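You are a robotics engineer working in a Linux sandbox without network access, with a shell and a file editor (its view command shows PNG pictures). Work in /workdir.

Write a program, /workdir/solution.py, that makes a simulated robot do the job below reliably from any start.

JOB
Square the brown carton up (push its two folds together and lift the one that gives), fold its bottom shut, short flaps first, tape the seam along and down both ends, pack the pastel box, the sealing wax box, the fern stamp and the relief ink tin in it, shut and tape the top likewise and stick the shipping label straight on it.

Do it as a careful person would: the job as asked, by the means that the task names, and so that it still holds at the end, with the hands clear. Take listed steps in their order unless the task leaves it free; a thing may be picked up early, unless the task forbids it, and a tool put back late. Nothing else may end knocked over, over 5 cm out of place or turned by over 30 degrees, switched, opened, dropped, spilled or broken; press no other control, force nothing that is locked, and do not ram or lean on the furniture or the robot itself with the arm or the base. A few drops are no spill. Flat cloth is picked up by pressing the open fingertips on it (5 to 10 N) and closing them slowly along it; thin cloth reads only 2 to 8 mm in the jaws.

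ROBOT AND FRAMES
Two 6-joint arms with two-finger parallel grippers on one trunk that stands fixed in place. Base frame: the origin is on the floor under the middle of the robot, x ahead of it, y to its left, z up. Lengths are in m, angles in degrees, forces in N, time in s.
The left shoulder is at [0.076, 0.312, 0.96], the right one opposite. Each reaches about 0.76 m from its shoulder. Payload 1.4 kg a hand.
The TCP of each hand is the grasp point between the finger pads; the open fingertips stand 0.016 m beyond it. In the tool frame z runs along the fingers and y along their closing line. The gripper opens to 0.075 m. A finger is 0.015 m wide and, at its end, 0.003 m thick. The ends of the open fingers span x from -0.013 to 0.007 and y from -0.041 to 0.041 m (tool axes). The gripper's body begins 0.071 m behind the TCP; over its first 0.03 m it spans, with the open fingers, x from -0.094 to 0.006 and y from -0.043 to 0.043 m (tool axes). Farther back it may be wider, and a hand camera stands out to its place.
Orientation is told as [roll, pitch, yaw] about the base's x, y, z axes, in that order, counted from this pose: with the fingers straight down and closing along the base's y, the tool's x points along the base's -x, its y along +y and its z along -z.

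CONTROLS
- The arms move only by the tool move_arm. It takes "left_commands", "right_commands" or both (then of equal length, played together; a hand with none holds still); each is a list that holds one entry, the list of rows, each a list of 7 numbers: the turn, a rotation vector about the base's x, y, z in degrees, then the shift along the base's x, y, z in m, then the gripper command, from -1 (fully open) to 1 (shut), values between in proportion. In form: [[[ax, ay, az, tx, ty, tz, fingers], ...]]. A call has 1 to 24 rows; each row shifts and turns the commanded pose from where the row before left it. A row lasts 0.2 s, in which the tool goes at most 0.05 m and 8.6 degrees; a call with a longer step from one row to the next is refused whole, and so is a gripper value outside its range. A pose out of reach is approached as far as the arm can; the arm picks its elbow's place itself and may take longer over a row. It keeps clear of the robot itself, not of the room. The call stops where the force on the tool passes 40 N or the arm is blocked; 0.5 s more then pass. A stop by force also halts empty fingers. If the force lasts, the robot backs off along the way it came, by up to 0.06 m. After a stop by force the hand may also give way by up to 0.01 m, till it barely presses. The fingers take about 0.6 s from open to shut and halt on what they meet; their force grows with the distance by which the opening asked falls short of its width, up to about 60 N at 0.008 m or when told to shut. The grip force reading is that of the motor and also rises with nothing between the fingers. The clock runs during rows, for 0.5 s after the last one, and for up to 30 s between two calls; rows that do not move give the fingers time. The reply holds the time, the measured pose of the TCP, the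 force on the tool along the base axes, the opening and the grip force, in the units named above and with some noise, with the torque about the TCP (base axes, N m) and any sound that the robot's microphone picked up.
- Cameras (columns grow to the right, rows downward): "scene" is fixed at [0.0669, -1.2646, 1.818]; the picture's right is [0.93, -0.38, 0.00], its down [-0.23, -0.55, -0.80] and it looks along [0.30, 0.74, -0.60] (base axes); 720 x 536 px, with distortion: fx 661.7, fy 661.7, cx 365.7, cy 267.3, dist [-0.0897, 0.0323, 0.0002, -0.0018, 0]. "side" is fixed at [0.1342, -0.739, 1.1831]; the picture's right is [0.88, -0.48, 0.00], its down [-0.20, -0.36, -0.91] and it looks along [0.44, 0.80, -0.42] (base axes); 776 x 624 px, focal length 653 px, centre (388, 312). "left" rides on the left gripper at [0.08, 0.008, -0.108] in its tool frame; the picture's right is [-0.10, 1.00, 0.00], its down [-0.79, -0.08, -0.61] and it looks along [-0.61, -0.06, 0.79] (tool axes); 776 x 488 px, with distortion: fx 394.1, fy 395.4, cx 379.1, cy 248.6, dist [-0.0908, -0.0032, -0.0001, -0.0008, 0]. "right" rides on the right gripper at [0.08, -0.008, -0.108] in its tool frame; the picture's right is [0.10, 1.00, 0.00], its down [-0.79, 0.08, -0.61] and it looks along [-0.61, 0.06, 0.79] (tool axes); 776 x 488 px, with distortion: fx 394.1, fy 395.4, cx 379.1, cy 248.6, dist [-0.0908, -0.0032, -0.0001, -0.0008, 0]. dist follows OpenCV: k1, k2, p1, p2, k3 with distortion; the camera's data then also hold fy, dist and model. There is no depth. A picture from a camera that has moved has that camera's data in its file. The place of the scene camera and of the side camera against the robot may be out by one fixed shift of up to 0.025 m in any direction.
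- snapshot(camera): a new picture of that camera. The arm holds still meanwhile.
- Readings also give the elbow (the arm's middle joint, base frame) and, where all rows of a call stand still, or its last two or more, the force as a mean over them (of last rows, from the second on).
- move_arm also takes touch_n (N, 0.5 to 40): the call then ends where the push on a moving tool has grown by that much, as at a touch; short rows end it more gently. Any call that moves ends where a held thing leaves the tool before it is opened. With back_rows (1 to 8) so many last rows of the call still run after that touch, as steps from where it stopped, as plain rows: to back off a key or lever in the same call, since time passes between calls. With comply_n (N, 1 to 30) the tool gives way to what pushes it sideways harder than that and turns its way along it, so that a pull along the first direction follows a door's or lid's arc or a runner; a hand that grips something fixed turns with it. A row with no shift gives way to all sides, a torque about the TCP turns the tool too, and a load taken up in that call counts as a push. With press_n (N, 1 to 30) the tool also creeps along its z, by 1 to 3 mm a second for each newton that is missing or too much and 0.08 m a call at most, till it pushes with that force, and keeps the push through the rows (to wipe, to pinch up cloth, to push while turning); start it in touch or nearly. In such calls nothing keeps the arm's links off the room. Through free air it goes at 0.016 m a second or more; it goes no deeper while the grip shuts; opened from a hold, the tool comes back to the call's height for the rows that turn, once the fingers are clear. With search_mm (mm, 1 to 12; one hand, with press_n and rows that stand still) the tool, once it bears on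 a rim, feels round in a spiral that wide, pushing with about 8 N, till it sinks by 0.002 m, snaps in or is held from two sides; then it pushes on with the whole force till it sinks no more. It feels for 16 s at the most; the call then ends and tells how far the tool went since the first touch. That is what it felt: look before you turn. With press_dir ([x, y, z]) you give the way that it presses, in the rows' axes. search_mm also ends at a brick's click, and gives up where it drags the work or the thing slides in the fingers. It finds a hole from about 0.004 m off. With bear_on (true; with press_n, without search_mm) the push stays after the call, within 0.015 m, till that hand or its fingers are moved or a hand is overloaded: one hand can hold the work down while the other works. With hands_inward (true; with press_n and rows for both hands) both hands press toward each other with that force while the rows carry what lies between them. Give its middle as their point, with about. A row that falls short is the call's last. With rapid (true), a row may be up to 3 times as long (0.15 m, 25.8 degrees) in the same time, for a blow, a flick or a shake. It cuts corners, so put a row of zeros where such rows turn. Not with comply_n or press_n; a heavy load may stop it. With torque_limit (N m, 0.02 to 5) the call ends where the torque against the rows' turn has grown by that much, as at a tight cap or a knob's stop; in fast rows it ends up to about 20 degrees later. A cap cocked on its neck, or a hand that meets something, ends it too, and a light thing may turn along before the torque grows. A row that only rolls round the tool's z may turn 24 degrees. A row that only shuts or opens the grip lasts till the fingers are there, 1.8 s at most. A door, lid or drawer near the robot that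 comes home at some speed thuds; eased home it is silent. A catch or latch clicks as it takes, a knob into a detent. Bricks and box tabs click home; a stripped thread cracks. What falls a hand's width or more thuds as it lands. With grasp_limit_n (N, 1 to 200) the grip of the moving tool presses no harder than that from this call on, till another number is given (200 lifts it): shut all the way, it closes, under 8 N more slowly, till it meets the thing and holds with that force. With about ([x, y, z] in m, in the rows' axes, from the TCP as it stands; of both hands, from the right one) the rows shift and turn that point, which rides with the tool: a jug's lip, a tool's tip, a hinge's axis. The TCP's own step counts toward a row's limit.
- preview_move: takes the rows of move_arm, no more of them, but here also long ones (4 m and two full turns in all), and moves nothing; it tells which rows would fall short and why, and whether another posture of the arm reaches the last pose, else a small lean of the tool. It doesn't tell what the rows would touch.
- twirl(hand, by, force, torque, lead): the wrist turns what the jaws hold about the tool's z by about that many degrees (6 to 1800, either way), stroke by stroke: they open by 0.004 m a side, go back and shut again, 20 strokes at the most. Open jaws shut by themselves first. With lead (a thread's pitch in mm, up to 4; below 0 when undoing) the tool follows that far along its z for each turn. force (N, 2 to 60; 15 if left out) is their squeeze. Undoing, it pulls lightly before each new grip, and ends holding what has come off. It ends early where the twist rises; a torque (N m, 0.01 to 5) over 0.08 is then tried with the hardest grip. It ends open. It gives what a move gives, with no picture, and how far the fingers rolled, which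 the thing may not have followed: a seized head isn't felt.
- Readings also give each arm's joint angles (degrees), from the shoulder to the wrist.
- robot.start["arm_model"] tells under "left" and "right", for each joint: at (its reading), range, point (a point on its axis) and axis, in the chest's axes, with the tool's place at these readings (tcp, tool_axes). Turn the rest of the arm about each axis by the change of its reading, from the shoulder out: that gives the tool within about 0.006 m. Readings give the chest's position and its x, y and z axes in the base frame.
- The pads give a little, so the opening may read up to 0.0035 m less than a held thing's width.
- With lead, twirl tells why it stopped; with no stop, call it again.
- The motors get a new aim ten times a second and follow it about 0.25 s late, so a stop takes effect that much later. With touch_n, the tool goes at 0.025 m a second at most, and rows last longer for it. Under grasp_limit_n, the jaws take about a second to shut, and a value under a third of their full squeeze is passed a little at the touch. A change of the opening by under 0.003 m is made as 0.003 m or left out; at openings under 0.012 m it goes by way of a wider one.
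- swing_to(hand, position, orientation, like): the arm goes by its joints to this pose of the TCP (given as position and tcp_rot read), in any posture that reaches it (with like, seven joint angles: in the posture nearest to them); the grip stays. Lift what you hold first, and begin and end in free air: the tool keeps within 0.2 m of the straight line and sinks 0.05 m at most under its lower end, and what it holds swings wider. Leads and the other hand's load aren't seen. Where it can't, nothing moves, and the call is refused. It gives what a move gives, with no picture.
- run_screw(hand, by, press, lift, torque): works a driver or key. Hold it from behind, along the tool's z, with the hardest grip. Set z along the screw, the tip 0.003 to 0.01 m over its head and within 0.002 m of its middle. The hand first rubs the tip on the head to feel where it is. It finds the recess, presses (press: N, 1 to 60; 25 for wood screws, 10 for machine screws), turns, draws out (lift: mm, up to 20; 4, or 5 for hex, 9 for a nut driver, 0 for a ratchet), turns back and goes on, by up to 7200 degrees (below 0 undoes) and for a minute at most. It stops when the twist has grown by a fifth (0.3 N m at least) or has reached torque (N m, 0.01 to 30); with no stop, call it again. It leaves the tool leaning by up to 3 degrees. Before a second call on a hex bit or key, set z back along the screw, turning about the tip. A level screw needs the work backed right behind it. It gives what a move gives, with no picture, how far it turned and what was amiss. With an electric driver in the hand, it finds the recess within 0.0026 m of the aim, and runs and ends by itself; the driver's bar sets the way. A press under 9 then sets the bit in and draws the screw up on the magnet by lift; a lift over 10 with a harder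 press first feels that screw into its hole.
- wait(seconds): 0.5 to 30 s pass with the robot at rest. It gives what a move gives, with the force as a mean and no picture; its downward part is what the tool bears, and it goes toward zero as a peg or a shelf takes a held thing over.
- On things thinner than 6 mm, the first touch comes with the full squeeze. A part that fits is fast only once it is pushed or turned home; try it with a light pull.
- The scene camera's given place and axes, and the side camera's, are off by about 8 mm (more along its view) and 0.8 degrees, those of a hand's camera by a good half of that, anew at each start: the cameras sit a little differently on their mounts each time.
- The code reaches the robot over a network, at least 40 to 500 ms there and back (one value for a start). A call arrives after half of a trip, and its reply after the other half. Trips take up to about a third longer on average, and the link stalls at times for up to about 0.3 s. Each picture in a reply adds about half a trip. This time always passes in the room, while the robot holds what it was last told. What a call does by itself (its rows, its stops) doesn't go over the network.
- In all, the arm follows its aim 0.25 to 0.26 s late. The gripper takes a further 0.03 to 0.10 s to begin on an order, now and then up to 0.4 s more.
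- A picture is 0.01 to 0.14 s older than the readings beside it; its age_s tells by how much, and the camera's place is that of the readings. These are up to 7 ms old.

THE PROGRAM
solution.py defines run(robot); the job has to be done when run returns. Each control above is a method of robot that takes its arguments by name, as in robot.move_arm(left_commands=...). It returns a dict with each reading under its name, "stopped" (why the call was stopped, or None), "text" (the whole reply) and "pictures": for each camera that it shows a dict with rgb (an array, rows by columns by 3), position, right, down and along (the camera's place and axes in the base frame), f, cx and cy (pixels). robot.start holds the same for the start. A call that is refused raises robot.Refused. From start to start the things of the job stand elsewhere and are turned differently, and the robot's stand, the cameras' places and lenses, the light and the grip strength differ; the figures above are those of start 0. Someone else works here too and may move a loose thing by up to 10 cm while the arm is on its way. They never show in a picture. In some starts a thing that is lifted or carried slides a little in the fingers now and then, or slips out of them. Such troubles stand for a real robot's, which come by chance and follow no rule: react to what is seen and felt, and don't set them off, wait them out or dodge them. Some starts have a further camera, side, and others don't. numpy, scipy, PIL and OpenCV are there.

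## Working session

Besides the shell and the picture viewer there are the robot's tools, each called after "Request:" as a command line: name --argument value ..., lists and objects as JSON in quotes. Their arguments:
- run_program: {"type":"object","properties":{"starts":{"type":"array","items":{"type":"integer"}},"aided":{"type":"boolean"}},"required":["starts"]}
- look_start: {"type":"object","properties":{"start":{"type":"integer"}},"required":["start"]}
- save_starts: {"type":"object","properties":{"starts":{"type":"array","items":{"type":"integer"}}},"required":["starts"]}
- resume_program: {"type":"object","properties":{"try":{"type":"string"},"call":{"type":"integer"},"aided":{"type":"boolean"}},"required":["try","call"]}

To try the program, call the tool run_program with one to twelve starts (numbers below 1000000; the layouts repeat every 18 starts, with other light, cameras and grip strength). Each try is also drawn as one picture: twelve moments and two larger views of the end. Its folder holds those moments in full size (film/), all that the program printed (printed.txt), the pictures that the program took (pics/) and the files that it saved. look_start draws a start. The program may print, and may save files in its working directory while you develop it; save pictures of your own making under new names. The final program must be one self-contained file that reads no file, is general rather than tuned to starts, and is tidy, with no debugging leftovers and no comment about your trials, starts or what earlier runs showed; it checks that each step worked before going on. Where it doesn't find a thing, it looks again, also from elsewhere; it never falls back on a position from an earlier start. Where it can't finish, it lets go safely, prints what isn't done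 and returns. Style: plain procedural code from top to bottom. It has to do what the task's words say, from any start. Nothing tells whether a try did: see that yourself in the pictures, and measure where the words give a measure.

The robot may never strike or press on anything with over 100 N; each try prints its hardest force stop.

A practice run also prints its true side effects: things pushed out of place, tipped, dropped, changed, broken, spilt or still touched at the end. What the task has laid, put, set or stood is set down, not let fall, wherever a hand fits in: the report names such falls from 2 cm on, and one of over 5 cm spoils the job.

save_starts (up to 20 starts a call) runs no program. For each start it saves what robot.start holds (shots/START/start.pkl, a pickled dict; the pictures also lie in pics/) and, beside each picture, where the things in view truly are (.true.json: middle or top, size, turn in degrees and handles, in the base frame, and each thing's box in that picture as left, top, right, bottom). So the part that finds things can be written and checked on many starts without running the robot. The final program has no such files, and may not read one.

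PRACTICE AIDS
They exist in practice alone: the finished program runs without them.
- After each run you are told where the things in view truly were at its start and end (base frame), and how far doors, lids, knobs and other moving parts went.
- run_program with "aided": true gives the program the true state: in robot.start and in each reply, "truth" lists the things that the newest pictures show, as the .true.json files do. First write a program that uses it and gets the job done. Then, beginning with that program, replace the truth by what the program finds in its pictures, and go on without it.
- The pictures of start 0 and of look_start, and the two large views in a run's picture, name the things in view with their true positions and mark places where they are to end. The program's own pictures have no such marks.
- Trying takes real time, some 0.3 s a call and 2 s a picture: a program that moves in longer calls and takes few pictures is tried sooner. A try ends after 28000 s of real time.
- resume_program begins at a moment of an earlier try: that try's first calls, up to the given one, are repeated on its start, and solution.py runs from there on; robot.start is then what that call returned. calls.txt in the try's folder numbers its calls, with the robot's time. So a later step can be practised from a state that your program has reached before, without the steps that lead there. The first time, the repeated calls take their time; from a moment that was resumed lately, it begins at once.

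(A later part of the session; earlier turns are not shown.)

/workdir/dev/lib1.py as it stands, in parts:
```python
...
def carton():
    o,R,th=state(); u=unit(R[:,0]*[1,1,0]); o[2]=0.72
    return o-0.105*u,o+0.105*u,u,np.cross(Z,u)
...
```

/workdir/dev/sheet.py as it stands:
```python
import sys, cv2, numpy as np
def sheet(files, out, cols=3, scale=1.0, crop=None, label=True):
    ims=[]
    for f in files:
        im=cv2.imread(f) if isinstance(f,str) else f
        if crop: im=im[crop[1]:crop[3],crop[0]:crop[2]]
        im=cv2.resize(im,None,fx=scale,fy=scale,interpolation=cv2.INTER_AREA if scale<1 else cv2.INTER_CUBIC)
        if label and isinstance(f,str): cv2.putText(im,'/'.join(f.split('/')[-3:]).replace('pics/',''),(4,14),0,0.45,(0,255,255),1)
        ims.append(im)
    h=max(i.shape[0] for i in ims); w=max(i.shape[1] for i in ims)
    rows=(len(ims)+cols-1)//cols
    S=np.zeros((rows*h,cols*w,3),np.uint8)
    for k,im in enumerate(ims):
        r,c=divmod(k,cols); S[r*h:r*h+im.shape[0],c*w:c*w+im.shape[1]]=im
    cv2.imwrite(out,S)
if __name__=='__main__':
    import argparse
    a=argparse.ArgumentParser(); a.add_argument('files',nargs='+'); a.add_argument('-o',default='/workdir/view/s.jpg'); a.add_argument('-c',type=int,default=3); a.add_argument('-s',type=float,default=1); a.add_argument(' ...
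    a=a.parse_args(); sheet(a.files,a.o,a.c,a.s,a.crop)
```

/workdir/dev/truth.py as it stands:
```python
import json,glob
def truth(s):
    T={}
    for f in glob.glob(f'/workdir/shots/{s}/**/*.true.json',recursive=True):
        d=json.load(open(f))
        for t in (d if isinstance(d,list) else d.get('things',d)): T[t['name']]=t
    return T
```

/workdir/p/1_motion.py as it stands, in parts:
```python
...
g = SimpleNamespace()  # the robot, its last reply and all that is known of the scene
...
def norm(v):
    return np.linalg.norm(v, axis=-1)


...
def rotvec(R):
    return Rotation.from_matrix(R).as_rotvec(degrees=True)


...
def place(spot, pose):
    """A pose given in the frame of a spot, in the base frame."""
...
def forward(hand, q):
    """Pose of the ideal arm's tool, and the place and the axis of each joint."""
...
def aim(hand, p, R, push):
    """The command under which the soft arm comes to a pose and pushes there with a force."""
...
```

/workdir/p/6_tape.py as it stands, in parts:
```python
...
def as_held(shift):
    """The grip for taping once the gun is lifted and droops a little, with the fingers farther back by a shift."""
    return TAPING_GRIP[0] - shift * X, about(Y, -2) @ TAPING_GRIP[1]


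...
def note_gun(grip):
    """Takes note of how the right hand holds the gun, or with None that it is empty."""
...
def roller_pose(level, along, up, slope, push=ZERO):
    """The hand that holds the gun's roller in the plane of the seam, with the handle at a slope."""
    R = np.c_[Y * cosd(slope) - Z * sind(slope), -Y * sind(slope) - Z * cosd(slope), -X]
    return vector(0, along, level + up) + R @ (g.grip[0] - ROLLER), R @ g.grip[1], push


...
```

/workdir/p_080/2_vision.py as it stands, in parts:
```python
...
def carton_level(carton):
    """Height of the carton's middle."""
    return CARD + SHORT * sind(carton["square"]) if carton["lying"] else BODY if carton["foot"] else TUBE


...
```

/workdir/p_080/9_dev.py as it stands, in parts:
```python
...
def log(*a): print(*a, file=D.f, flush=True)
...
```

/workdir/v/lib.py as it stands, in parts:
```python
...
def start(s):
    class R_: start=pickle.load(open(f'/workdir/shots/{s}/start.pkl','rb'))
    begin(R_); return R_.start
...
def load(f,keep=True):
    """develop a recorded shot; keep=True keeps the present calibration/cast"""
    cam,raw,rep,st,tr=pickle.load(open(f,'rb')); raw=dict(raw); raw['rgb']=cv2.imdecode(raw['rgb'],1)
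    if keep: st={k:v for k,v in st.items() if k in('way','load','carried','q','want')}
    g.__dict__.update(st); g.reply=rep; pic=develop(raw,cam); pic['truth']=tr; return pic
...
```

```bash
cd /workdir; grep -n -E "t ?=? ?6(3[6-9]|4[0-9]|5[0-3]|6[0-9]|70)\." runs/081_start61/calls.txt | cut -c1-400 | head -20; head -5 runs/081_start61/calls.txt | cut -c1-300; grep -c . runs/081_start61/calls.txt; grep -l "blocked" runs/08*/log.txt runs/07*/log.txt; grep -h -B2 -A1 "TEXT.*right hand): the arm was blocked" runs/081_start68/log.txt runs/080*/log.txt runs/07*/log.txt | cut -c1-170 | head -60
```

```text
1 0.3 s snapshot
2 2.7 s move_arm
3 6.6 s move_arm
4 7.0 s snapshot
5 14.1 s move_arm
396
runs/080_start39/log.txt
runs/080_start47/log.txt
runs/081_start61/log.txt
runs/081_start68/log.txt
runs/073_start5/log.txt
runs/074_start14/log.txt
runs/074_start16/log.txt
runs/074_start5/log.txt
runs/074_start7/log.txt
runs/074_start9/log.txt
runs/078_start39/log.txt
t1552.7 R 409,-70,1031 e3,-2,-3/1 F-1,0,-5 m36 w21.8 
      roller -3,88,64 true -10,96,65
   TEXT ['stopped in row 3 (right hand): the arm was blocked; the commanded pose is now the measured one']
t1554.7 R 396,-62,1018 e0,0,0/0 F1,2,-7 m36 w21.8  | c474,-139,772 psi44 th87 
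--
t636.9 R 393,-52,1046 e69,-96,-16/30 F-27,3,15 m42 w22.2  | c456,-27,844 psi7 th87 bb64 fb68 ft8 rb144
      roller -44,45,52 true -6,-60,18
   TEXT ['stopped in row 8 (right hand): the arm was blocked; the commanded pose is now the measured one']
t639.7 R 391,-41,1040 e0,0,0/0 F1,0,-6 m42 w22.0  | c456,-24,841 psi5 th87 bb50 fb59 rb152
```

```bash
cd /workdir; cat > /tmp/q1.py <<'E'
exec(open('/workdir/v/lib.py').read())
start(0)
t,pos,step,st,seen_,first=pickle.load(open('/workdir/runs/081_start61/mark11.pkl','rb')); g.__dict__.update(st)
note_gun(as_held(0.003)); level=carton_level(g.carton)
for a in ((-0.119,0,52,5*Y),(-0.119,0,52,0*Y),(-0.03,0.063,72,-6*Z),(0.087,0.063,98,-6*Z),(0.089,0.065,100,0*Z),(0.119,0.02,144,-5.5*Y),(0.119,0.02,144,0*Y)):
    p,R,F=place(g.carton['spot'],roller_pose(level,*a))
    c,C=aim('right',p,R,F); r,Rr=forward('right',g.q['right'])[:2]
    print(a,(c-r)*1000,rotvec(C@Rr.T))
E
python3 /tmp/q1.py; W=200 dev/lg 081_start61 12 14 | grep -B4 -A3 -E "blocked" | cut -c1-150| head -70
```

```text
(-0.119, 0, 52, array([0., 5., 0.])) [-24.629  23.653  13.532] [6.786 7.331 7.063]
(-0.119, 0, 52, array([0., 0., 0.])) [-0.484 -0.63  22.774] [-0.223 -3.9    1.713]
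(-0.03, 0.063, 72, array([-0., -0., -6.])) [ 2.875 -1.366  2.239] [-2.206 -3.433 -0.565]
(0.087, 0.063, 98, array([-0., -0., -6.])) [ -3.012  -2.44  -12.323] [-1.732  1.235 -0.274]
(0.089, 0.065, 100, array([0., 0., 0.])) [-1.334 -1.68  45.882] [ 3.51  -8.607 -0.231]
(0.119, 0.02, 144, array([-0. , -5.5, -0. ])) [ 17.739 -24.364   6.377] [-6.605 -5.499 -7.292]
(0.119, 0.02, 144, array([0., 0., 0.])) [ 1.005  1.353 18.423] [ 2.345 -2.542 -0.492]
t791.0 R 396,-76,1094 e0,-3,-2/1 F1,1,-7 m46 w21.8 
      roller -4,87,63 true 4,94,65
t792.4 R 391,-67,1104 e-1,-2,6/1 F1,1,-2 m46 w21.8 
      roller 3,91,72 true 7,103,71
   TEXT ['stopped in row 10 (right hand): the arm was blocked; the commanded pose is now the measured one']
t795.8 R 339,-33,1074 e0,0,0/0 F0,0,-4 m43 w21.8  | c458,-142,841 psi49 th87 
FAIL Traceback (most recent call last):
<run_path>.Trouble: an arm fell short of its way: stopped in row 10 (right hand): the arm was blocked; the commanded pose is now the measured one
RETRY shut_and_tape an arm fell short of its way: stopped in row 10 (right hand): the arm was blocked; the commanded pose is now the measured one
t797.1 L 467,-61,901 e0,1,-3/1 F0,0,1 m21 
t798.5 L 467,-61,901 e0,1,-3/1 F0,0,1 m21 w12.1 
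t802.5 L 484,-40,949 e-1,4,-9/2 F0,0,2 m19 w12.1 
   TEXT ['stopped in row 3 (right hand): the arm was blocked; the commanded pose is now the measured one']
t804.4 R 340,-31,1069 e0,0,0/0 F0,0,-5 m42 w21.8  | c459,-142,841 psi49 th87 
   TEXT ['stopped in row 3 (right hand): the arm was blocked; the commanded pose is now the measured one']
t806.3 R 340,-30,1064 e0,0,0/0 F0,0,-5 m41 w21.8 
   TEXT ['heard: snap', 'stopped in row 13 (right hand): the arm was blocked; the commanded pose is now the measured one']
t813.8 R 250,-173,1464 e0,0,0/0 F2,1,-3 m43 w21.8 
t818.2 L 287,298,990 e-3,-2,0/0 F0,0,1 m16  | c459,-142,841 psi48 th87 
   TEXT ['heard: thud, thud, thud, thud']
```

```bash
cd /workdir; cat > /tmp/q1.py <<'E'
exec(open('/workdir/v/lib.py').read())
import re
start(0)
for run in sorted(glob.glob('/workdir/runs/08[01]_*')):
  L=open(run+'/log.txt').read()
  for n in re.findall(r'== (\d+) tape_seam',L):
    part=re.split(r'\n== ',L.split(f'== {n} tape_seam')[1])[0]
    t,pos,step,st,seen_,first=pickle.load(open(f'{run}/mark{int(n):02d}.pkl','rb')); g.__dict__.update(st); g.trim['right']=np.zeros((2,6))
    note_gun(as_held(0.003)); level=carton_level(g.carton); out=[]
    for a in ((-0.09,0.074,70),(0.03,0.063,82),(0.089,0.065,100),(0.097,0.074,115),(0.116,0.072,132),(0.131,0,125),(0.133,0,115),(0.15,0.1,115),(0,0.13,80)):
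        p,R,F=place(g.carton['spot'],roller_pose(level,*a))
        c,C=aim('right',p,R,F); r,Rr=forward('right',g.q['right'])[:2]
        out.append(f'{norm(c-r)*1000:.0f}/{norm(rotvec(C@Rr.T)):.1f}')
    print(run[-11:],n,g.carton['spot'],*out,'BLOCK' if 'right hand): the arm was blocked' in part else '', 'done' if 'heard [' in part else '')
E
python3 /tmp/q1.py; grep -h -B3 -A1 "TEXT.*left hand): the arm was blocked" runs/080*/log.txt runs/078*/log.txt | cut -c1-170 | head -40
```

```text
080_start37 11 [ 0.444 -0.142 48.096] 26/5.7 37/8.2 42/8.6 47/9.3 26/5.2 28/5.6 47/8.2 45/8.0 27/5.3  done
080_start37 13 [ 0.435 -0.129 51.054] 26/5.8 36/8.1 42/8.6 47/9.3 26/5.2 28/5.6 47/8.3 45/8.0 26/5.3  done
080_start39 11 [ 0.458 -0.145 47.685] 27/5.8 38/8.4 44/8.9 49/9.6 28/5.5 30/6.0 49/8.6 48/8.4 28/5.5  
080_start39 15 [ 0.433 -0.134 56.085] 25/5.7 34/7.9 41/8.8 49/10.0 29/5.7 31/6.3 49/8.9 47/8.6 24/5.0  
080_start39 16 [ 0.436 -0.113 49.647] 27/5.4 39/8.5 44/8.8 47/9.1 25/4.9 27/5.5 47/8.2 46/8.0 29/5.7  
080_start39 19 [ 0.432 -0.104 50.356] 28/5.5 40/8.6 44/8.7 47/9.1 25/4.8 27/5.5 47/8.2 46/7.9 29/5.7  done
080_start40 12 [ 0.449 -0.145 46.056] 27/5.7 38/8.2 42/8.5 46/9.0 26/5.1 27/5.5 46/8.0 45/7.8 28/5.4  
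080_start40 16 [ 0.449 -0.145 46.733] 27/5.7 38/8.2 42/8.5 47/9.1 26/5.2 28/5.6 47/8.1 45/7.9 28/5.4  done
080_start47 14 [ 0.445 -0.144 47.586] 26/5.5 37/8.0 42/8.6 47/9.3 27/5.3 28/5.7 47/8.3 46/8.1 27/5.2  
080_start47 17 [ 0.439 -0.141 48.323] 25/5.5 36/8.0 42/8.5 47/9.2 26/5.2 28/5.7 47/8.3 45/8.0 26/5.2  
080_start47 21 [ 0.424 -0.125 48.09 ] 26/5.6 37/8.2 42/8.4 45/8.8 24/4.7 25/5.2 45/7.8 43/7.6 27/5.3  
080_start47 25 [ 0.408 -0.107 47.77 ] 27/5.2 39/8.3 42/8.3 33/6.7 22/4.2 23/4.7 35/6.5 41/7.2 29/5.5  
080_start54 11 [ 0.458 -0.118 47.582] 27/5.7 39/8.2 44/8.6 48/9.3 28/5.5 29/5.9 48/8.4 47/8.2 29/5.4  done
080_start54 15 [ 0.427 -0.081 35.577] 32/6.1 47/9.1 51/8.6 36/6.5 27/4.3 21/4.0 33/5.6 41/6.6 46/8.0  
080_start54 19 [ 0.434 -0.106 36.315] 30/5.8 45/8.9 43/7.8 38/6.9 28/4.6 22/4.3 34/5.9 42/6.8 46/8.0  
080_start54 23 [ 0.448 -0.127 36.924] 29/5.6 43/8.8 43/8.1 40/7.3 30/5.0 24/4.7 36/6.3 43/7.2 32/6.1  
081_start56 11 [ 0.455 -0.119 46.257] 29/6.2 42/8.7 45/8.7 48/9.1 27/5.2 28/5.6 48/8.2 47/8.0 31/5.9  done
081_start56 23 [ 0.464 -0.154 41.991] 28/6.1 41/8.6 50/9.8 48/9.0 26/5.1 26/5.4 38/7.0 47/8.0 31/5.9  done
081_start56 24 [ 0.463 -0.153 43.182] 28/6.2 41/8.5 50/9.9 48/9.1 26/5.2 27/5.5 38/7.1 47/8.0 30/5.8  done
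081_start58 11 [ 0.434 -0.183 44.512] 25/5.5 35/7.9 41/8.5 45/9.1 25/4.9 26/5.3 45/8.0 43/7.7 26/5.1  done
081_start61 11 [ 0.459 -0.143 48.419] 27/6.4 39/9.0 46/9.3 50/9.7 27/5.2 29/6.0 49/8.7 48/8.4 29/6.1 BLOCK 
081_start61 12 [ 0.459 -0.143 48.527] 27/5.9 39/9.0 46/9.3 50/9.7 27/5.2 29/6.0 49/8.7 48/8.4 29/6.1 BLOCK 
081_start61 14 [ 0.433 -0.22  40.578] 31/6.0 34/7.9 43/9.1 46/9.2 21/4.0 24/5.0 44/8.0 32/5.9 25/5.5  
081_start63 13 [ 0.447 -0.139 46.502] 26/5.6 38/8.3 43/8.6 47/9.2 26/5.1 28/5.6 47/8.2 46/8.0 28/5.4  done
081_start63 24 [ 0.451 -0.214 39.881] 24/5.3 34/7.8 41/8.6 47/9.3 25/5.0 25/5.4 45/8.2 45/8.0 25/5.0  done
081_start63 25 [ 0.451 -0.215 39.33 ] 24/5.5 34/7.9 41/8.6 46/9.3 24/4.9 25/5.3 45/8.1 45/8.0 26/5.1  done
081_start68 11 [ 0.458 -0.143 46.983] 28/6.3 41/8.9 45/9.0 48/9.2 25/4.9 27/5.5 47/8.3 46/8.0 30/6.0  done
081_start68 23 [ 0.471 -0.14  45.082] 29/6.4 42/9.0 46/8.9 48/9.2 25/4.9 26/5.5 38/7.2 47/8.1 32/6.2  done
081_start68 24 [ 0.471 -0.14  45.65 ] 29/5.8 42/8.9 46/9.0 48/9.2 25/5.0 26/5.5 39/7.2 47/8.1 32/6.2  done
081_start68 25 [ 0.472 -0.14  45.564] 29/5.8 42/8.9 46/9.0 49/9.2 25/5.0 26/5.5 39/7.3 47/8.1 32/6.2 BLOCK 
081_start68 26 [ 0.475 -0.14  44.074] 30/5.9 43/9.0 47/8.9 48/9.1 25/4.9 26/5.4 39/7.2 47/8.1 33/6.3  done
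081_start69 11 [ 0.446 -0.139 46.263] 27/5.8 39/8.4 44/8.6 47/9.0 25/4.9 27/5.5 46/8.1 45/7.9 29/5.6  done
   TEXT ['heard: rip']
t719.3 R 656,-304,1004 e-6,7,-5/4 F-3,2,0 m3 w21.7  | c450,-134,842 psi51 th87 
      roller 0,-103,36 true -9,-121,43
   TEXT ['stopped in row 3 (left hand): the arm was blocked (hand on something outside); the commanded pose is now the measured one']
t721.2 L 433,-127,924 e0,0,0/0 F-1,2,2 m33 w44.1 R 654,-306,993 e0,0,0/0 F-1,0,-3 m9 w21.7  | c450,-134,841 psi51 th88 bb73 fb68
--
   TEXT ['heard: rip']
t1027.4 R 640,-273,1002 e-3,5,-7/3 F-4,2,0 m13 w21.7  | c433,-109,843 psi52 th87 
      roller -1,-109,33 true -10,-121,37
   TEXT ['stopped in row 3 (left hand): the arm was blocked (hand on something outside); the commanded pose is now the measured one']
t1029.3 L 416,-102,924 e0,0,0/0 F-1,2,2 m40 w44.1 R 641,-277,996 e0,0,0/0 F-1,0,-3 m15 w21.7  | c436,-110,841 psi52 th87 bb74 fb67
--
   roll shift -2.59999999999988 0.5411382
t728.6 R 653,-319,974 e0,0,4/1 F0,0,0 m5 w21.8 
      roller 1,-132,-4 true -6,-122,2
   TEXT ['stopped in row 4 (left hand): the arm was blocked (hand on something outside); the commanded pose is now the measured one']
t730.5 L 417,-127,921 e0,0,0/0 F-1,1,1 m34 w44.2 R 651,-319,957 e0,0,0/0 F-1,0,-3 m10 w21.8  | c449,-145,841 psi48 th87 bb74 fb67
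--
      roller 1,-133,-6 true -2,-122,0
t895.4 L 398,-107,902 e2,-4,-1/1 F0,0,-11 m36 w44.0 R 639,-309,970 e5,-4,0/2 F-3,2,0 m14 w21.8 
      roller 2,-129,-14 true -6,-122,-11
   TEXT ['stopped in row 4 (left hand): the arm was blocked (hand on something outside); the commanded pose is now the measured one']
t897.4 L 412,-123,921 e0,0,0/0 F-1,2,2 m36 w44.2 R 640,-314,961 e0,0,0/0 F0,1,-3 m10 w21.8  | c428,-132,841 psi48 th87 bb73 fb68
--
   TEXT ['heard: rip']
t1086.9 R 622,-289,1008 e-7,8,-6/5 F-3,2,0 m13 w21.8  | c413,-113,841 psi49 th87 
      roller -1,-99,40 true -13,-121,44
   TEXT ['stopped in row 3 (left hand): the arm was blocked (hand on something outside); the commanded pose is now the measured one']
t1088.6 L 403,-113,921 e0,0,0/0 F-2,2,2 m39 w44.2 R 619,-288,1000 e0,0,0/0 F-1,0,-3 m18 w21.8  | c413,-113,841 psi49 th87 bb74 fb67
--
   roll shift 0.8000000000000993 0.4911499
t749.7 R 675,-294,956 e1,1,-12/2 F1,0,1 m2 w21.7 
      roller -2,-128,-18 true 1,-127,-12
   TEXT ['stopped in row 4 (left hand): the arm was blocked (hand on something outside); the commanded pose is now the measured one']
t751.9 L 434,-108,924 e0,0,0/0 F-1,1,2 m36 w43.7 R 671,-292,956 e0,0,0/0 F-1,0,-3 m7 w21.7  | c459,-127,841 psi50 th87 bb72 fb70
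```

```bash
cd /workdir; grep -E "^==|RETRY|  heard" runs/081_start69/log.txt | tail -14;  W=210 dev/lg 081_start69 12 14 | head -70; grep -E "^table" runs/081_start69/log.txt
```

```text
== 5 lay_for_standing  t=302.7 real=669
== 6 stand_up  t=347.6 real=755
== 7 turn_to  t=384.1 real=828
== 8 fold_short_flaps  t=411.0 real=879
== 9 turn_to  t=467.8 real=1008
== 10 fold_long_flaps  t=516.3 real=1086
== 11 tape_seam  t=555.4 real=1166
   heard ['rip'] ['rip', 'rip', 'rip', 'rip', 'rip', 'rip', 'rip', 'rip', 'rip', 'rip', 'rip'] ['rip', 'rip']
== 12 topple  t=690.2 real=1456
== 13 stand_up  t=780.5 real=1644
RETRY stand_up the carton is not where it should be
RETRY stand_up the carton is not where it should be
RETRY stand_up the carton is not where it should be
RETRY stand_up the carton is not where it should be
== 12 topple  t=690.2 real=1456
   spot topple the carton [ 0.46 -0.14 25.  ] 5.0
   leans [np.float64(30.0), np.float64(60.0)]
t705.4 L 319,-114,930 e0,0,0/0 F1,-1,-1 m22 
t715.5 R 474,-273,918 e1,0,2/0 F0,0,0 m7 
   LOCATED 444,-140,47 sq89 fl88,92,90,90 moved2 err 1,-3,0.6 th87
t718.4 L 327,-121,898 e0,1,-1/0 F0,0,0 m22 R 464,-263,886 e0,0,-1/0 F0,1,-1 m16 
t719.8 L 338,-129,901 e1,1,2/0 F1,-1,0 m23 R 453,-254,884 e-2,1,-3/1 F-1,1,0 m19  | c445,-138,841 psi48 th87 
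t721.3 L 339,-129,901 e2,1,2/0 F4,-4,0 m23 R 452,-253,884 e-3,2,-3/1 F-3,3,1 m19  | c445,-138,841 psi47 th87 
t722.3 L 344,-119,903 e0,-3,3/1 F4,-4,-1 m34 R 445,-254,885 e0,2,-2/1 F-3,3,1 m23  | c449,-139,842 psi42 th87 
t723.4 L 354,-106,903 e0,-3,4/1 F3,-4,-1 m42 R 435,-253,885 e0,1,-2/0 F-3,4,0 m24  | c455,-141,842 psi34 th87 
t724.4 L 363,-93,903 e-1,-3,3/1 F3,-5,-1 m44 R 425,-250,886 e-1,1,-1/1 F-2,5,-1 m27  | c460,-141,842 psi26 th87 
t725.4 L 364,-94,902 e0,-4,6/1 F4,-6,-3 m44 R 426,-251,882 e0,0,-1/0 F-2,5,-1 m27  | c461,-142,841 psi26 th87 
t726.8 L 363,-89,899 e-2,1,0/1 F0,0,0 m44 R 426,-252,885 e0,-1,-2/1 F0,1,0 m27  | c460,-142,841 psi25 th87 
t727.7 L 357,-77,912 e-1,-1,2/0 F1,0,-1 m46 R 432,-264,895 e0,0,-2/0 F-1,0,0 m26  | c460,-141,841 psi25 th87 
t728.7 L 350,-62,949 e-2,1,-1/0 F0,0,0 m45 R 438,-278,934 e-1,0,-3/0 F-1,-1,1 m25  | c460,-142,841 psi25 th87 
t731.6 L 337,-36,1103 e-1,1,1/0 F0,0,0 m11  | c460,-141,841 psi25 th87 
   LOCATED 462,-145,26 sq88 fl88,93,90,90 moved6 err 2,-4,0.5 th87
   spot lay the carton down [  0.47  -0.08 -25.  ] 5.0
t749.5 L 369,-67,912 e0,0,0/0 F-1,0,1 m36  | c460,-142,841 psi25 th87 
t750.8 R 439,-280,908 e1,0,-3/1 F0,0,0 m17 
   LOCATED 463,-145,26 sq88 fl88,89,90,90 moved2 err 3,-4,1.2 th87
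t753.8 L 366,-89,896 e5,-2,14/3 F-1,0,-1 m34 R 436,-269,877 e1,-1,-4/0 F0,0,0 m18  | c463,-155,841 psi27 th87 
t754.7 L 365,-92,895 e5,-5,13/4 F-1,0,-2 m34 R 434,-268,877 e-1,0,-4/1 F0,0,0 m18  | c464,-157,841 psi27 th87 
t755.5 L 365,-92,894 e4,-5,12/3 F-1,0,-4 m34 R 435,-268,884 e1,0,3/1 F0,0,0 m18  | c463,-157,841 psi27 th87 
t756.4 L 364,-92,893 e4,-5,11/3 F-1,0,-7 m34  | c463,-158,841 psi27 th87 
t758.0 L 359,-106,894 e5,-2,13/4 F0,-2,-5 m32 R 435,-263,884 e5,-5,3/2 F-1,4,-1 m19  | c459,-155,842 psi30 th87 
t759.4 L 353,-106,880 e-1,-2,-1/0 F2,-4,-3 m32 R 430,-257,884 e0,1,3/1 F-3,4,-1 m19  | c455,-148,841 psi29 th87 
t761.1 L 383,-75,910 e-3,-1,-6/1 F1,-3,0 m45 R 452,-228,914 e-4,3,-2/1 F-2,4,0 m28  | c477,-124,860 psi26 th87 tilt10 
t763.1 L 417,-12,941 e-5,-1,-5/1 F-1,-3,2 m53 R 452,-176,942 e-3,3,-3/1 F0,5,-1 m49  | c485,-82,877 psi13 th87 tilt24 
t765.0 L 439,24,944 e-6,-2,-4/1 F-1,-3,2 m44 R 424,-143,947 e1,2,-1/1 F-1,4,1 m51  | c466,-62,872 psi-4 th87 tilt38 
t766.8 L 437,28,936 e-6,1,-3/1 F-2,-3,2 m30 R 374,-128,941 e4,1,1/1 F2,5,-1 m43  | c427,-57,861 psi-22 th87 tilt43 
t768.0 L 459,20,922 e0,0,0/0 F-2,-4,0 m24 R 398,-136,931 e11,0,8/3 F1,5,-1 m45  | c443,-63,848 psi-21 th87 tilt37 
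t769.5 L 488,5,895 e-5,0,-3/1 F-2,-4,1 m15 R 421,-148,898 e1,3,-1/1 F1,3,1 m48  | c450,-66,822 psi-25 th87 tilt12 
t770.9 L 513,-9,871 e-5,-1,-2/1 F-2,-4,1 m7 R 446,-160,871 e1,3,-1/1 F0,3,3 m50  | c468,-76,801 psi-26 th87 tilt4 
t771.9 L 514,-10,869 e-4,-2,1/1 F-2,-4,0 m8 R 448,-161,869 e2,2,1/1 F2,4,0 m50  | c469,-76,800 psi-26 th87 tilt3 
t773.4 L 516,-7,870 e-2,1,-2/1 F0,0,0 m7 R 447,-165,871 e1,-2,-1/0 F0,0,0 m50  | c467,-79,793 psi-26 th87 
t774.2 L 525,6,884 e0,0,2/0 F0,0,0 m5 R 442,-178,883 e2,-1,1/1 F-1,-1,1 m49 
t775.2 L 530,21,922 e-1,1,0/0 F0,0,1 m-2 R 433,-191,921 e0,-1,-1/0 F-1,-1,1 m53 
t776.3 L 514,27,952 e-2,2,-1/1 F1,-1,-1 m2 
t780.5 L 431,58,1094 e-1,1,0/0 F0,0,1 m15  | c467,-79,794 psi-26 th87 
   LOCATED 470,-84,-27 sq93 fl0,0,0,0 moved6 err 3,-5,-0.4 th87
   spot pack the carton [0.41 0.   0.  ] 5.0
== 13 stand_up  t=780.5 real=1644
t793.7 R 277,-379,990 e1,-1,0/0 F0,0,1 m18  | c467,-79,793 psi-26 th87 
   lack left 7
t799.8 L 344,27,866 e-1,2,0/1 F1,-2,0 m11 w49.7 
   LOCATED 470,-84,-27 sq93 fl0,0,0,0 moved1 err 2,-5,-0.1 th87
t802.4 L 351,16,865 e1,1,0/0 F1,-3,-1 m10 w49.7 
t803.9 L 376,-32,864 e0,1,-1/0 F0,-1,0 m14 w49.7 
t805.5 L 384,-38,884 e8,-5,19/5 F0,0,-3 m14 w2.7  | c470,-83,796 psi-27 th87 tilt3 ft-9
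t810.0 L 500,-15,952 e18,-18,60/12 F-1,2,-6 m30 w2.6  | c439,-24,851 psi-3 th87 tilt6 ft6
t811.2 L 506,-14,949 e24,-17,72/14 F-1,1,-7 m30 w2.6  | c443,-23,856 psi-3 th87 tilt5 ft12
t813.0 L 508,-15,945 e26,-18,68/15 F-1,2,-8 m30 w50.5  | c444,-21,860 psi-4 th87 tilt6 
t814.0 L 492,34,950 e10,-4,20/6 F-1,0,-3 m28 w50.3  | c439,-1,878 psi-5 th87 tilt20 
t817.9 L 350,72,1110 e0,0,3/0 F0,0,0 m13 w50.3  | c412,-17,811 psi-11 th87 tilt21 
t827.1 L 375,100,1097 e1,1,3/0 F1,0,-1 m15 w50.3 
t839.0 L 217,172,1046 e1,0,4/1 F2,-3,-2 m26 w50.3 
t844.6 L 288,301,989 e-2,1,-1/1 F0,0,-2 m20 
FAIL Traceback (most recent call last):
<run_path>.Trouble: the carton is not where it should be
RETRY stand_up the carton is not where it should be
t854.1 L 287,301,988 e-1,0,-1/1 F0,0,0 m19 
t855.1 L 288,301,988 e0,0,-1/1 F0,0,-1 m19 
t857.3 L 288,335,1038 e-1,1,-2/1 F0,0,0 m8 
t858.3 R 278,-382,993 e0,-1,0/0 F0,0,1 m18 
t859.3 R 278,-382,993 e0,-1,0/0 F0,0,1 m18 
t861.4 R 278,-401,1046 e1,-1,-3/0 F0,0,3 m6 
t862.8 L 292,301,992 e2,1,2/1 F0,0,-3 m20 
t864.0 R 278,-380,990 e2,-1,0/0 F0,0,-1 m18 
table [ 0.203 -0.631 -1.   ] board 0.39799999999999996 gun [ 0.246 -0.531  6.144] feeder [ 0.524  0.105 -7.   ] offsets [-0.3  0.8  0.7 -0.5  0.1 -1.2] [-0.  -0.6  0.5 -0.3  0.2 -1. ]
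```

```bash
cd /workdir; W=210 dev/lg 081_start68 12 13 | head -60; W=210 dev/lg 081_start56 12 13 | head -40; W=210 dev/lg 081_start63 14 15 | head -60
```

```text
== 12 topple  t=680.5 real=1434
   spot lay the carton down [  0.46  -0.1  -30.  ] 4.257095798045654
t700.0 L 344,-104,910 e-1,-1,-2/0 F1,0,0 m17 
t711.0 R 486,-273,909 e-1,2,-3/1 F0,-1,1 m6 
   LOCATED 459,-144,46 sq87 fl92,88,89,90 moved3 err 2,-2,-0.5 th87
t714.9 L 348,-127,896 e5,-3,15/3 F0,-1,-2 m17 R 476,-268,876 e1,1,-5/1 F0,0,0 m15  | c462,-155,841 psi49 th87 
t716.0 L 348,-128,894 e5,-4,13/3 F0,0,-3 m17 R 476,-270,885 e1,0,4/1 F0,0,0 m15  | c463,-156,841 psi49 th87 
t717.0 L 347,-129,893 e4,-5,11/3 F0,0,-5 m17 R 473,-269,879 e-2,1,-2/0 F-1,0,0 m15 
   TEXT ["left hand out of reach, approached as far as the arm can: row 1 (row 1: the arm would meet the robot's body; short by 0.011 m and 3.0 degrees)"]
t717.9 L 347,-129,893 e4,-5,11/3 F0,1,-8 m17 
t719.7 L 346,-147,892 e4,-4,10/3 F2,-1,-5 m17 R 466,-261,880 e0,0,-1/0 F-2,1,1 m16  | c454,-151,841 psi50 th87 
t721.3 L 346,-147,892 e4,-4,10/3 F4,-4,-5 m17 R 465,-260,881 e-1,1,-1/0 F-4,3,1 m16  | c453,-151,842 psi50 th87 
t723.1 L 366,-106,922 e2,-7,6/2 F5,-4,-4 m26 R 479,-225,913 e-1,0,-3/1 F-4,3,1 m21  | c463,-126,858 psi49 th87 tilt17 
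t725.7 L 394,-20,952 e2,-7,6/2 F5,-7,-4 m50 R 460,-170,942 e-1,0,-4/1 F-2,4,1 m40  | c466,-76,876 psi30 th87 tilt31 
t728.2 L 430,22,951 e1,-6,3/2 F-3,0,3 m50 R 420,-144,945 e1,0,-3/0 F0,5,0 m48  | c451,-60,870 psi3 th87 tilt45 
t730.6 L 444,3,947 e2,-6,7/3 F-3,-3,-1 m29 R 357,-140,938 e0,0,-2/1 F2,4,0 m37  | c414,-72,862 psi-26 th87 tilt37 
t732.0 L 464,-6,930 e6,-7,8/3 F-4,-3,-2 m22 R 378,-149,925 e7,-1,3/1 F2,5,0 m38  | c428,-77,847 psi-25 th87 tilt31 
t733.6 L 491,-25,904 e2,-7,5/3 F-3,-2,0 m14 R 404,-165,895 e0,1,-4/0 F-1,2,4 m39  | c440,-85,823 psi-27 th87 tilt12 
t735.3 L 517,-40,883 e3,-7,11/3 F-4,-2,-1 m6 R 430,-179,875 e2,2,2/0 F2,4,1 m40  | c458,-95,809 psi-28 th87 tilt8 
t736.6 L 519,-40,881 e4,-7,12/3 F-3,-3,-2 m7 R 431,-179,871 e2,2,3/1 F2,4,1 m40  | c460,-96,807 psi-28 th87 tilt7 
t738.1 L 519,-37,879 e5,-5,7/3 F-1,1,-2 m6 R 430,-182,872 e1,-1,0/0 F0,0,0 m40  | c457,-99,798 psi-29 th87 
t739.2 L 522,-27,891 e0,-8,9/3 F0,1,-2 m4 R 424,-192,884 e3,2,2/1 F-3,-2,3 m40  | c455,-101,793 psi-29 th87 
t739.2 L 522,-27,891 e0,-8,9/3 F0,1,-2 m4 R 424,-192,884 e3,2,2/1 F-3,-2,3 m40 
FAIL Traceback (most recent call last):
<run_path>.Trouble: a pose is out of reach
RETRY topple a pose is out of reach
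t740.4 L 521,-35,893 e-1,-8,2/3 F0,2,-1 m4 
t741.6 L 521,-35,894 e-1,-8,3/3 F0,2,-1 m4 
t744.0 L 523,18,928 e2,-7,6/3 F0,1,-2 m6 
   SWING left
t746.0 L 517,23,925 e-4,-1,2/1 F1,0,-1 m6 
t747.1 R 425,-191,885 e2,1,1/0 F-1,-1,2 m40 
t748.3 R 425,-191,885 e2,1,1/0 F-1,-1,2 m40 
t750.7 R 394,-220,928 e0,1,0/0 F-1,-1,1 m40 
t754.6 L 258,414,990 e-2,-1,0/0 F0,0,1 m22  | c455,-101,794 psi-29 th87 
t756.9 R 286,-338,990 e0,2,0/1 F-1,0,2 m20 
t759.6 L 320,140,1067 e1,0,-4/1 F-1,0,1 m12  | c455,-101,793 psi-29 th87 
   LOCATED 456,-104,-28 sq92 fl0,0,0,0 moved7 err 1,-3,0.6 th87
== 13 topple  t=759.6 real=1579
   spot pack the carton [0.41 0.   0.  ] 5.0
== 12 topple  t=753.0 real=1574
   spot lay the carton down [  0.48  -0.06 -25.  ] 2.955553384639444
t771.1 L 336,-84,909 e-3,1,-2/0 F1,0,0 m13 
t772.4 R 437,-680,879 e-2,1,1/1 F-1,0,2 m9 w59.7 
t782.9 R 483,-251,911 e-2,3,0/0 F0,-1,1 m7 
   LOCATED 451,-119,47 sq83 fl93,90,89,90 moved5 err -6,0,-0.3 th87
t788.4 L 336,-103,893 e2,-2,12/2 F0,0,-1 m13 R 466,-242,877 e-2,1,-5/0 F-1,-1,1 m15  | c457,-123,841 psi49 th87 
t789.4 L 336,-103,892 e2,-2,11/2 F0,0,-2 m13 R 466,-244,879 e-2,0,-3/1 F-1,0,1 m15 
   TEXT ["left hand out of reach, approached as far as the arm can: row 1 (row 1: the arm would meet the robot's body; short by 0.01 m and 2.0 degrees)"]
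t790.3 L 336,-104,892 e2,-2,11/2 F0,0,-4 m13 R 469,-245,882 e0,-1,0/0 F0,0,1 m15 
   TEXT ["left hand out of reach, approached as far as the arm can: row 1 (row 1: the arm would meet the robot's body; short by 0.011 m and 3.0 degrees)"]
t791.3 L 336,-104,892 e2,-2,11/3 F1,1,-6 m13 
t793.0 L 333,-124,885 e0,-4,4/2 F3,-1,-5 m13 R 458,-233,882 e-2,3,1/0 F-2,-1,2 m14  | c452,-121,842 psi50 th87 
t794.6 L 335,-124,886 e2,-4,4/2 F5,-3,-4 m13 R 458,-233,883 e-2,3,2/0 F-4,1,2 m14 
t796.8 L 357,-85,931 e1,-9,15/4 F7,-4,-5 m21 R 474,-199,914 e-1,0,-2/1 F-4,3,1 m20  | c463,-98,863 psi47 th87 tilt19 
t799.4 L 388,4,962 e1,-8,17/4 F11,-9,-8 m48 R 461,-143,941 e0,0,-5/1 F-3,3,1 m40  | c469,-46,879 psi29 th87 tilt34 
t801.7 L 430,51,962 e0,-6,14/4 F-1,-3,0 m51 R 429,-116,942 e-2,-2,-6/1 F-2,3,3 m51  | c459,-28,871 psi3 th87 tilt42 
t804.0 L 454,41,957 e1,-6,17/4 F-1,-4,-4 m30 R 380,-112,937 e-1,-4,-2/1 F2,5,0 m48  | c435,-36,864 psi-23 th87 tilt34 
t805.5 L 470,33,941 e1,-7,19/4 F-2,-4,-4 m24 R 392,-117,914 e-4,-2,-8/1 F0,2,5 m50  | c441,-38,844 psi-24 th87 tilt27 
t807.0 L 503,17,918 e1,-7,20/4 F-2,-3,-4 m16 R 423,-131,891 e-6,0,-8/2 F0,2,5 m53  | c463,-48,825 psi-25 th87 tilt15 
t808.6 L 529,7,889 e1,-5,17/4 F-2,-4,-3 m8 R 452,-143,870 e-3,1,-2/1 F1,3,3 m53  | c481,-56,804 psi-24 th87 tilt5 
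t809.7 L 530,7,886 e2,-5,17/4 F-2,-4,-3 m9 R 454,-143,868 e-1,1,0/0 F1,4,2 m53  | c482,-56,803 psi-24 th87 tilt5 
t811.3 L 531,10,888 e2,-2,16/4 F0,0,-3 m8 R 454,-145,869 e-2,-1,-3/1 F-1,-1,3 m53  | c482,-57,803 psi-24 th87 tilt5 
t812.2 L 535,17,904 e0,-9,21/4 F0,1,-3 m6 R 448,-154,882 e-2,3,0/0 F-3,-3,4 m53  | c480,-61,793 psi-25 th87 
t813.3 L 541,33,943 e0,-6,21/4 F0,1,-3 m-1 R 441,-168,921 e-2,3,-1/0 F-2,-2,4 m51 
t814.9 L 527,38,971 e-1,-6,13/4 F1,0,-4 m2 
t817.7 L 389,21,1071 e1,-7,16/4 F0,1,1 m10 
   SWING left
t819.5 L 383,28,1057 e-5,0,2/1 F0,1,2 m10 
t827.5 L 370,33,1107 e0,0,0/0 F0,0,0 m16 
t835.4 L 240,155,1048 e-1,1,1/1 F2,-1,-1 m38 
t843.0 L 290,302,990 e0,2,0/0 F0,0,-1 m21 
   LOCATED 480,-63,-25 sq93 fl0,0,0,0 moved3 err 0,-2,-0.0 th87
   spot pack the carton [0.43 0.02 0.  ] 5.0
== 13 stand_up  t=843.0 real=1746
t861.5 R 138,-514,989 e-1,2,-1/0 F0,0,5 m18 
   lack left 7
t870.4 L 359,67,868 e-5,-3,3/1 F-1,3,-1 m13 w50.0 
   LOCATED 479,-63,-24 sq93 fl0,0,0,0 moved2 err -1,-3,0.7 th87
t873.6 L 366,56,865 e-1,-1,-1/1 F0,1,1 m10 w50.0 
== 14 topple  t=800.7 real=1772
   spot topple the carton [ 0.46 -0.14 25.  ] 5.0
   leans [np.float64(30.0), np.float64(60.0)]
t815.8 L 319,-112,930 e-1,1,1/0 F1,-1,-1 m24 
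t825.9 R 472,-270,917 e-1,3,0/0 F0,-1,1 m6  | c445,-144,841 psi47 th87 
   LOCATED 444,-139,46 sq85 fl93,93,90,91 moved3 err -1,4,-0.3 th87
t828.2 L 327,-119,897 e-1,0,-3/0 F1,0,-1 m26 R 459,-262,883 e-2,1,-4/1 F0,0,1 m18 
t829.0 R 461,-263,888 e0,0,1/0 F0,-1,1 m18 
t829.8 L 329,-117,897 e0,2,-2/1 F0,0,0 m26 
t831.2 L 338,-127,904 e1,0,4/1 F1,-1,0 m26 R 452,-254,887 e0,1,1/0 F-2,1,1 m21  | c444,-142,841 psi46 th87 
t832.6 L 339,-127,904 e2,0,5/1 F4,-3,0 m26 R 451,-254,889 e-1,1,2/0 F-4,3,1 m21  | c444,-142,842 psi46 th87 
t833.6 L 344,-117,905 e-1,-3,5/1 F4,-4,-1 m37 R 444,-254,888 e1,2,1/0 F-3,3,1 m22  | c448,-142,841 psi41 th87 
t834.6 L 352,-104,905 e-2,-3,6/1 F3,-4,-1 m41 R 435,-253,887 e1,1,0/0 F-3,3,1 m23  | c454,-144,841 psi33 th87 
t835.6 L 364,-92,904 e-1,-2,5/2 F2,-3,1 m43 R 425,-251,887 e-1,0,0/1 F-1,5,0 m25  | c459,-145,841 psi25 th87 
t836.6 L 363,-93,903 e-2,-3,7/1 F4,-6,-2 m43 R 426,-251,885 e0,0,2/0 F-1,5,0 m25 
t838.0 L 363,-88,901 e-2,1,2/1 F0,1,1 m43 R 427,-251,888 e1,-1,1/1 F0,0,1 m25  | c459,-144,841 psi25 th87 
t838.9 L 356,-77,911 e-2,-1,2/0 F0,0,0 m45 R 431,-264,897 e-1,0,0/0 F0,0,1 m24 
t839.9 L 352,-62,949 e1,1,0/0 F-1,1,1 m44 R 437,-275,936 e-1,3,-1/1 F-1,-2,2 m24 
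t842.5 L 338,-37,1102 e0,0,1/0 F0,0,0 m12 
   LOCATED 459,-140,25 sq85 fl94,95,91,91 moved2 err 0,4,0.2 th87
   spot lay the carton down [  0.43  -0.1  -30.  ] 5.0
t860.1 L 364,-57,909 e-2,4,-2/0 F0,0,0 m35 
t861.3 R 434,-274,915 e1,0,3/1 F0,0,1 m16 
   LOCATED 462,-140,23 sq87 fl95,91,91,91 moved5 err 3,3,-1.7 th87
t864.9 L 364,-79,894 e2,-2,13/3 F1,-1,-2 m36 R 428,-264,881 e1,-2,-1/1 F2,2,0 m19  | c460,-146,841 psi25 th87 
t865.7 L 365,-83,893 e2,-6,11/3 F1,-1,-3 m36  | c460,-148,841 psi25 th87 
t866.5 L 366,-81,892 e3,-5,11/3 F1,0,-5 m36 
t867.2 L 366,-82,891 e3,-5,10/3 F0,0,-7 m36 
t868.9 L 351,-87,863 e-3,6,-19/3 F0,-1,-2 m34 R 420,-246,880 e-3,5,-1/1 F-1,0,1 m20  | c460,-137,841 psi24 th87 
t870.3 L 351,-88,862 e-3,5,-20/3 F1,-4,-1 m34 R 418,-245,881 e-5,6,0/1 F-3,2,1 m20  | c459,-137,842 psi23 th87 
t871.9 L 381,-65,908 e-6,1,-8/2 F2,-4,-1 m47 R 444,-223,915 e-4,3,-1/1 F-1,4,0 m29  | c477,-121,862 psi20 th87 tilt18 
t873.8 L 412,-10,941 e-5,-1,-5/1 F-1,-3,2 m53 R 436,-177,944 e-2,3,-1/1 F-1,4,1 m46  | c451,-93,869 psi3 th87 tilt24 
t875.6 L 422,16,943 e-5,-1,-5/1 F-2,-3,1 m44 R 392,-149,949 e-2,2,1/1 F1,4,-1 m42  | c423,-73,868 psi-15 th87 tilt19 
t877.4 L 406,10,935 e-7,1,-4/1 F-2,-3,1 m31 R 329,-138,943 e2,1,4/1 F2,4,-1 m34  | c385,-77,859 psi-31 th87 tilt29 
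t878.6 L 422,0,919 e-6,0,-3/1 F-2,-3,1 m25 R 345,-147,922 e4,1,0/1 F0,3,2 m34  | c396,-82,838 psi-31 th87 tilt23 
t880.0 L 452,-18,896 e-7,0,-3/1 F-2,-3,1 m17 R 375,-164,898 e1,2,-1/1 F-1,1,5 m35  | c415,-95,816 psi-33 th87 tilt11 
t881.4 L 478,-33,871 e-6,-1,-2/1 F-2,-3,1 m10 R 401,-179,873 e2,2,0/1 F2,4,-1 m36  | c432,-105,794 psi-33 th87 
t882.4 L 478,-33,869 e-6,-1,1/1 F-2,-4,0 m11 R 401,-179,872 e3,1,4/1 F5,6,-4 m36  | c432,-105,793 psi-33 th87 
t883.8 L 482,-31,874 e-2,1,2/1 F0,0,0 m10 R 398,-182,873 e-1,-1,0/0 F2,1,-3 m36 
t884.8 L 490,-19,883 e-2,1,1/0 F0,1,1 m9 R 390,-194,885 e-1,0,2/0 F1,0,-1 m35 
t885.9 L 498,-7,925 e-1,-1,3/0 F0,1,1 m1 R 382,-209,922 e-2,-2,0/0 F0,0,0 m40 
t887.1 L 495,-4,979 e-3,2,0/0 F0,0,1 m2 
t892.0 L 359,-59,1058 e-1,0,-2/0 F0,0,0 m12  | c432,-105,794 psi-33 th87 
   LOCATED 434,-105,-33 sq92 fl0,0,0,0 moved8 err 2,1,-0.1 th87
   spot pack the carton [0.41 0.   0.  ] 5.0
== 15 stand_up  t=892.0 real=1981
t905.7 R 207,-478,987 e-1,-2,-3/1 F0,0,1 m18  | c432,-105,793 psi-33 th87 
   lack left 11
t912.2 L 331,45,869 e-6,2,3/1 F1,-3,-1 m11 w50.0 
   LOCATED 432,-104,-33 sq93 fl0,0,0,0 moved1 err 0,1,-0.0 th87
t915.0 L 338,34,866 e-2,1,0/0 F1,-2,1 m12 w50.0 
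t916.4 L 360,-16,864 e-1,2,-1/0 F1,-2,0 m10 w50.0 
t918.2 L 365,-20,876 e3,-2,11/4 F0,-1,-3 m10 w2.7  | c433,-108,796 psi-34 th87 ft-5
t922.6 L 480,37,885 e-2,4,-7/1 F-1,0,1 m30 w2.5  | c411,0,779 psi-0 th87 
t923.8 L 482,37,877 e0,3,-1/0 F0,-1,0 m30 w2.5  | c411,-1,773 psi-0 th87 
t925.6 L 481,36,877 e0,3,-1/1 F0,-1,-1 m30 w49.8  | c411,-1,772 psi-0 th87 
t926.6 L 480,70,928 e-2,2,-2/0 F0,0,0 m28 w49.8 
t930.4 L 349,73,1109 e-1,1,1/0 F-1,0,1 m12 w49.8 
   LOCATED 413,-1,1 sq93 fl0,0,0,0 moved3 err 1,0,1.0 th87
```

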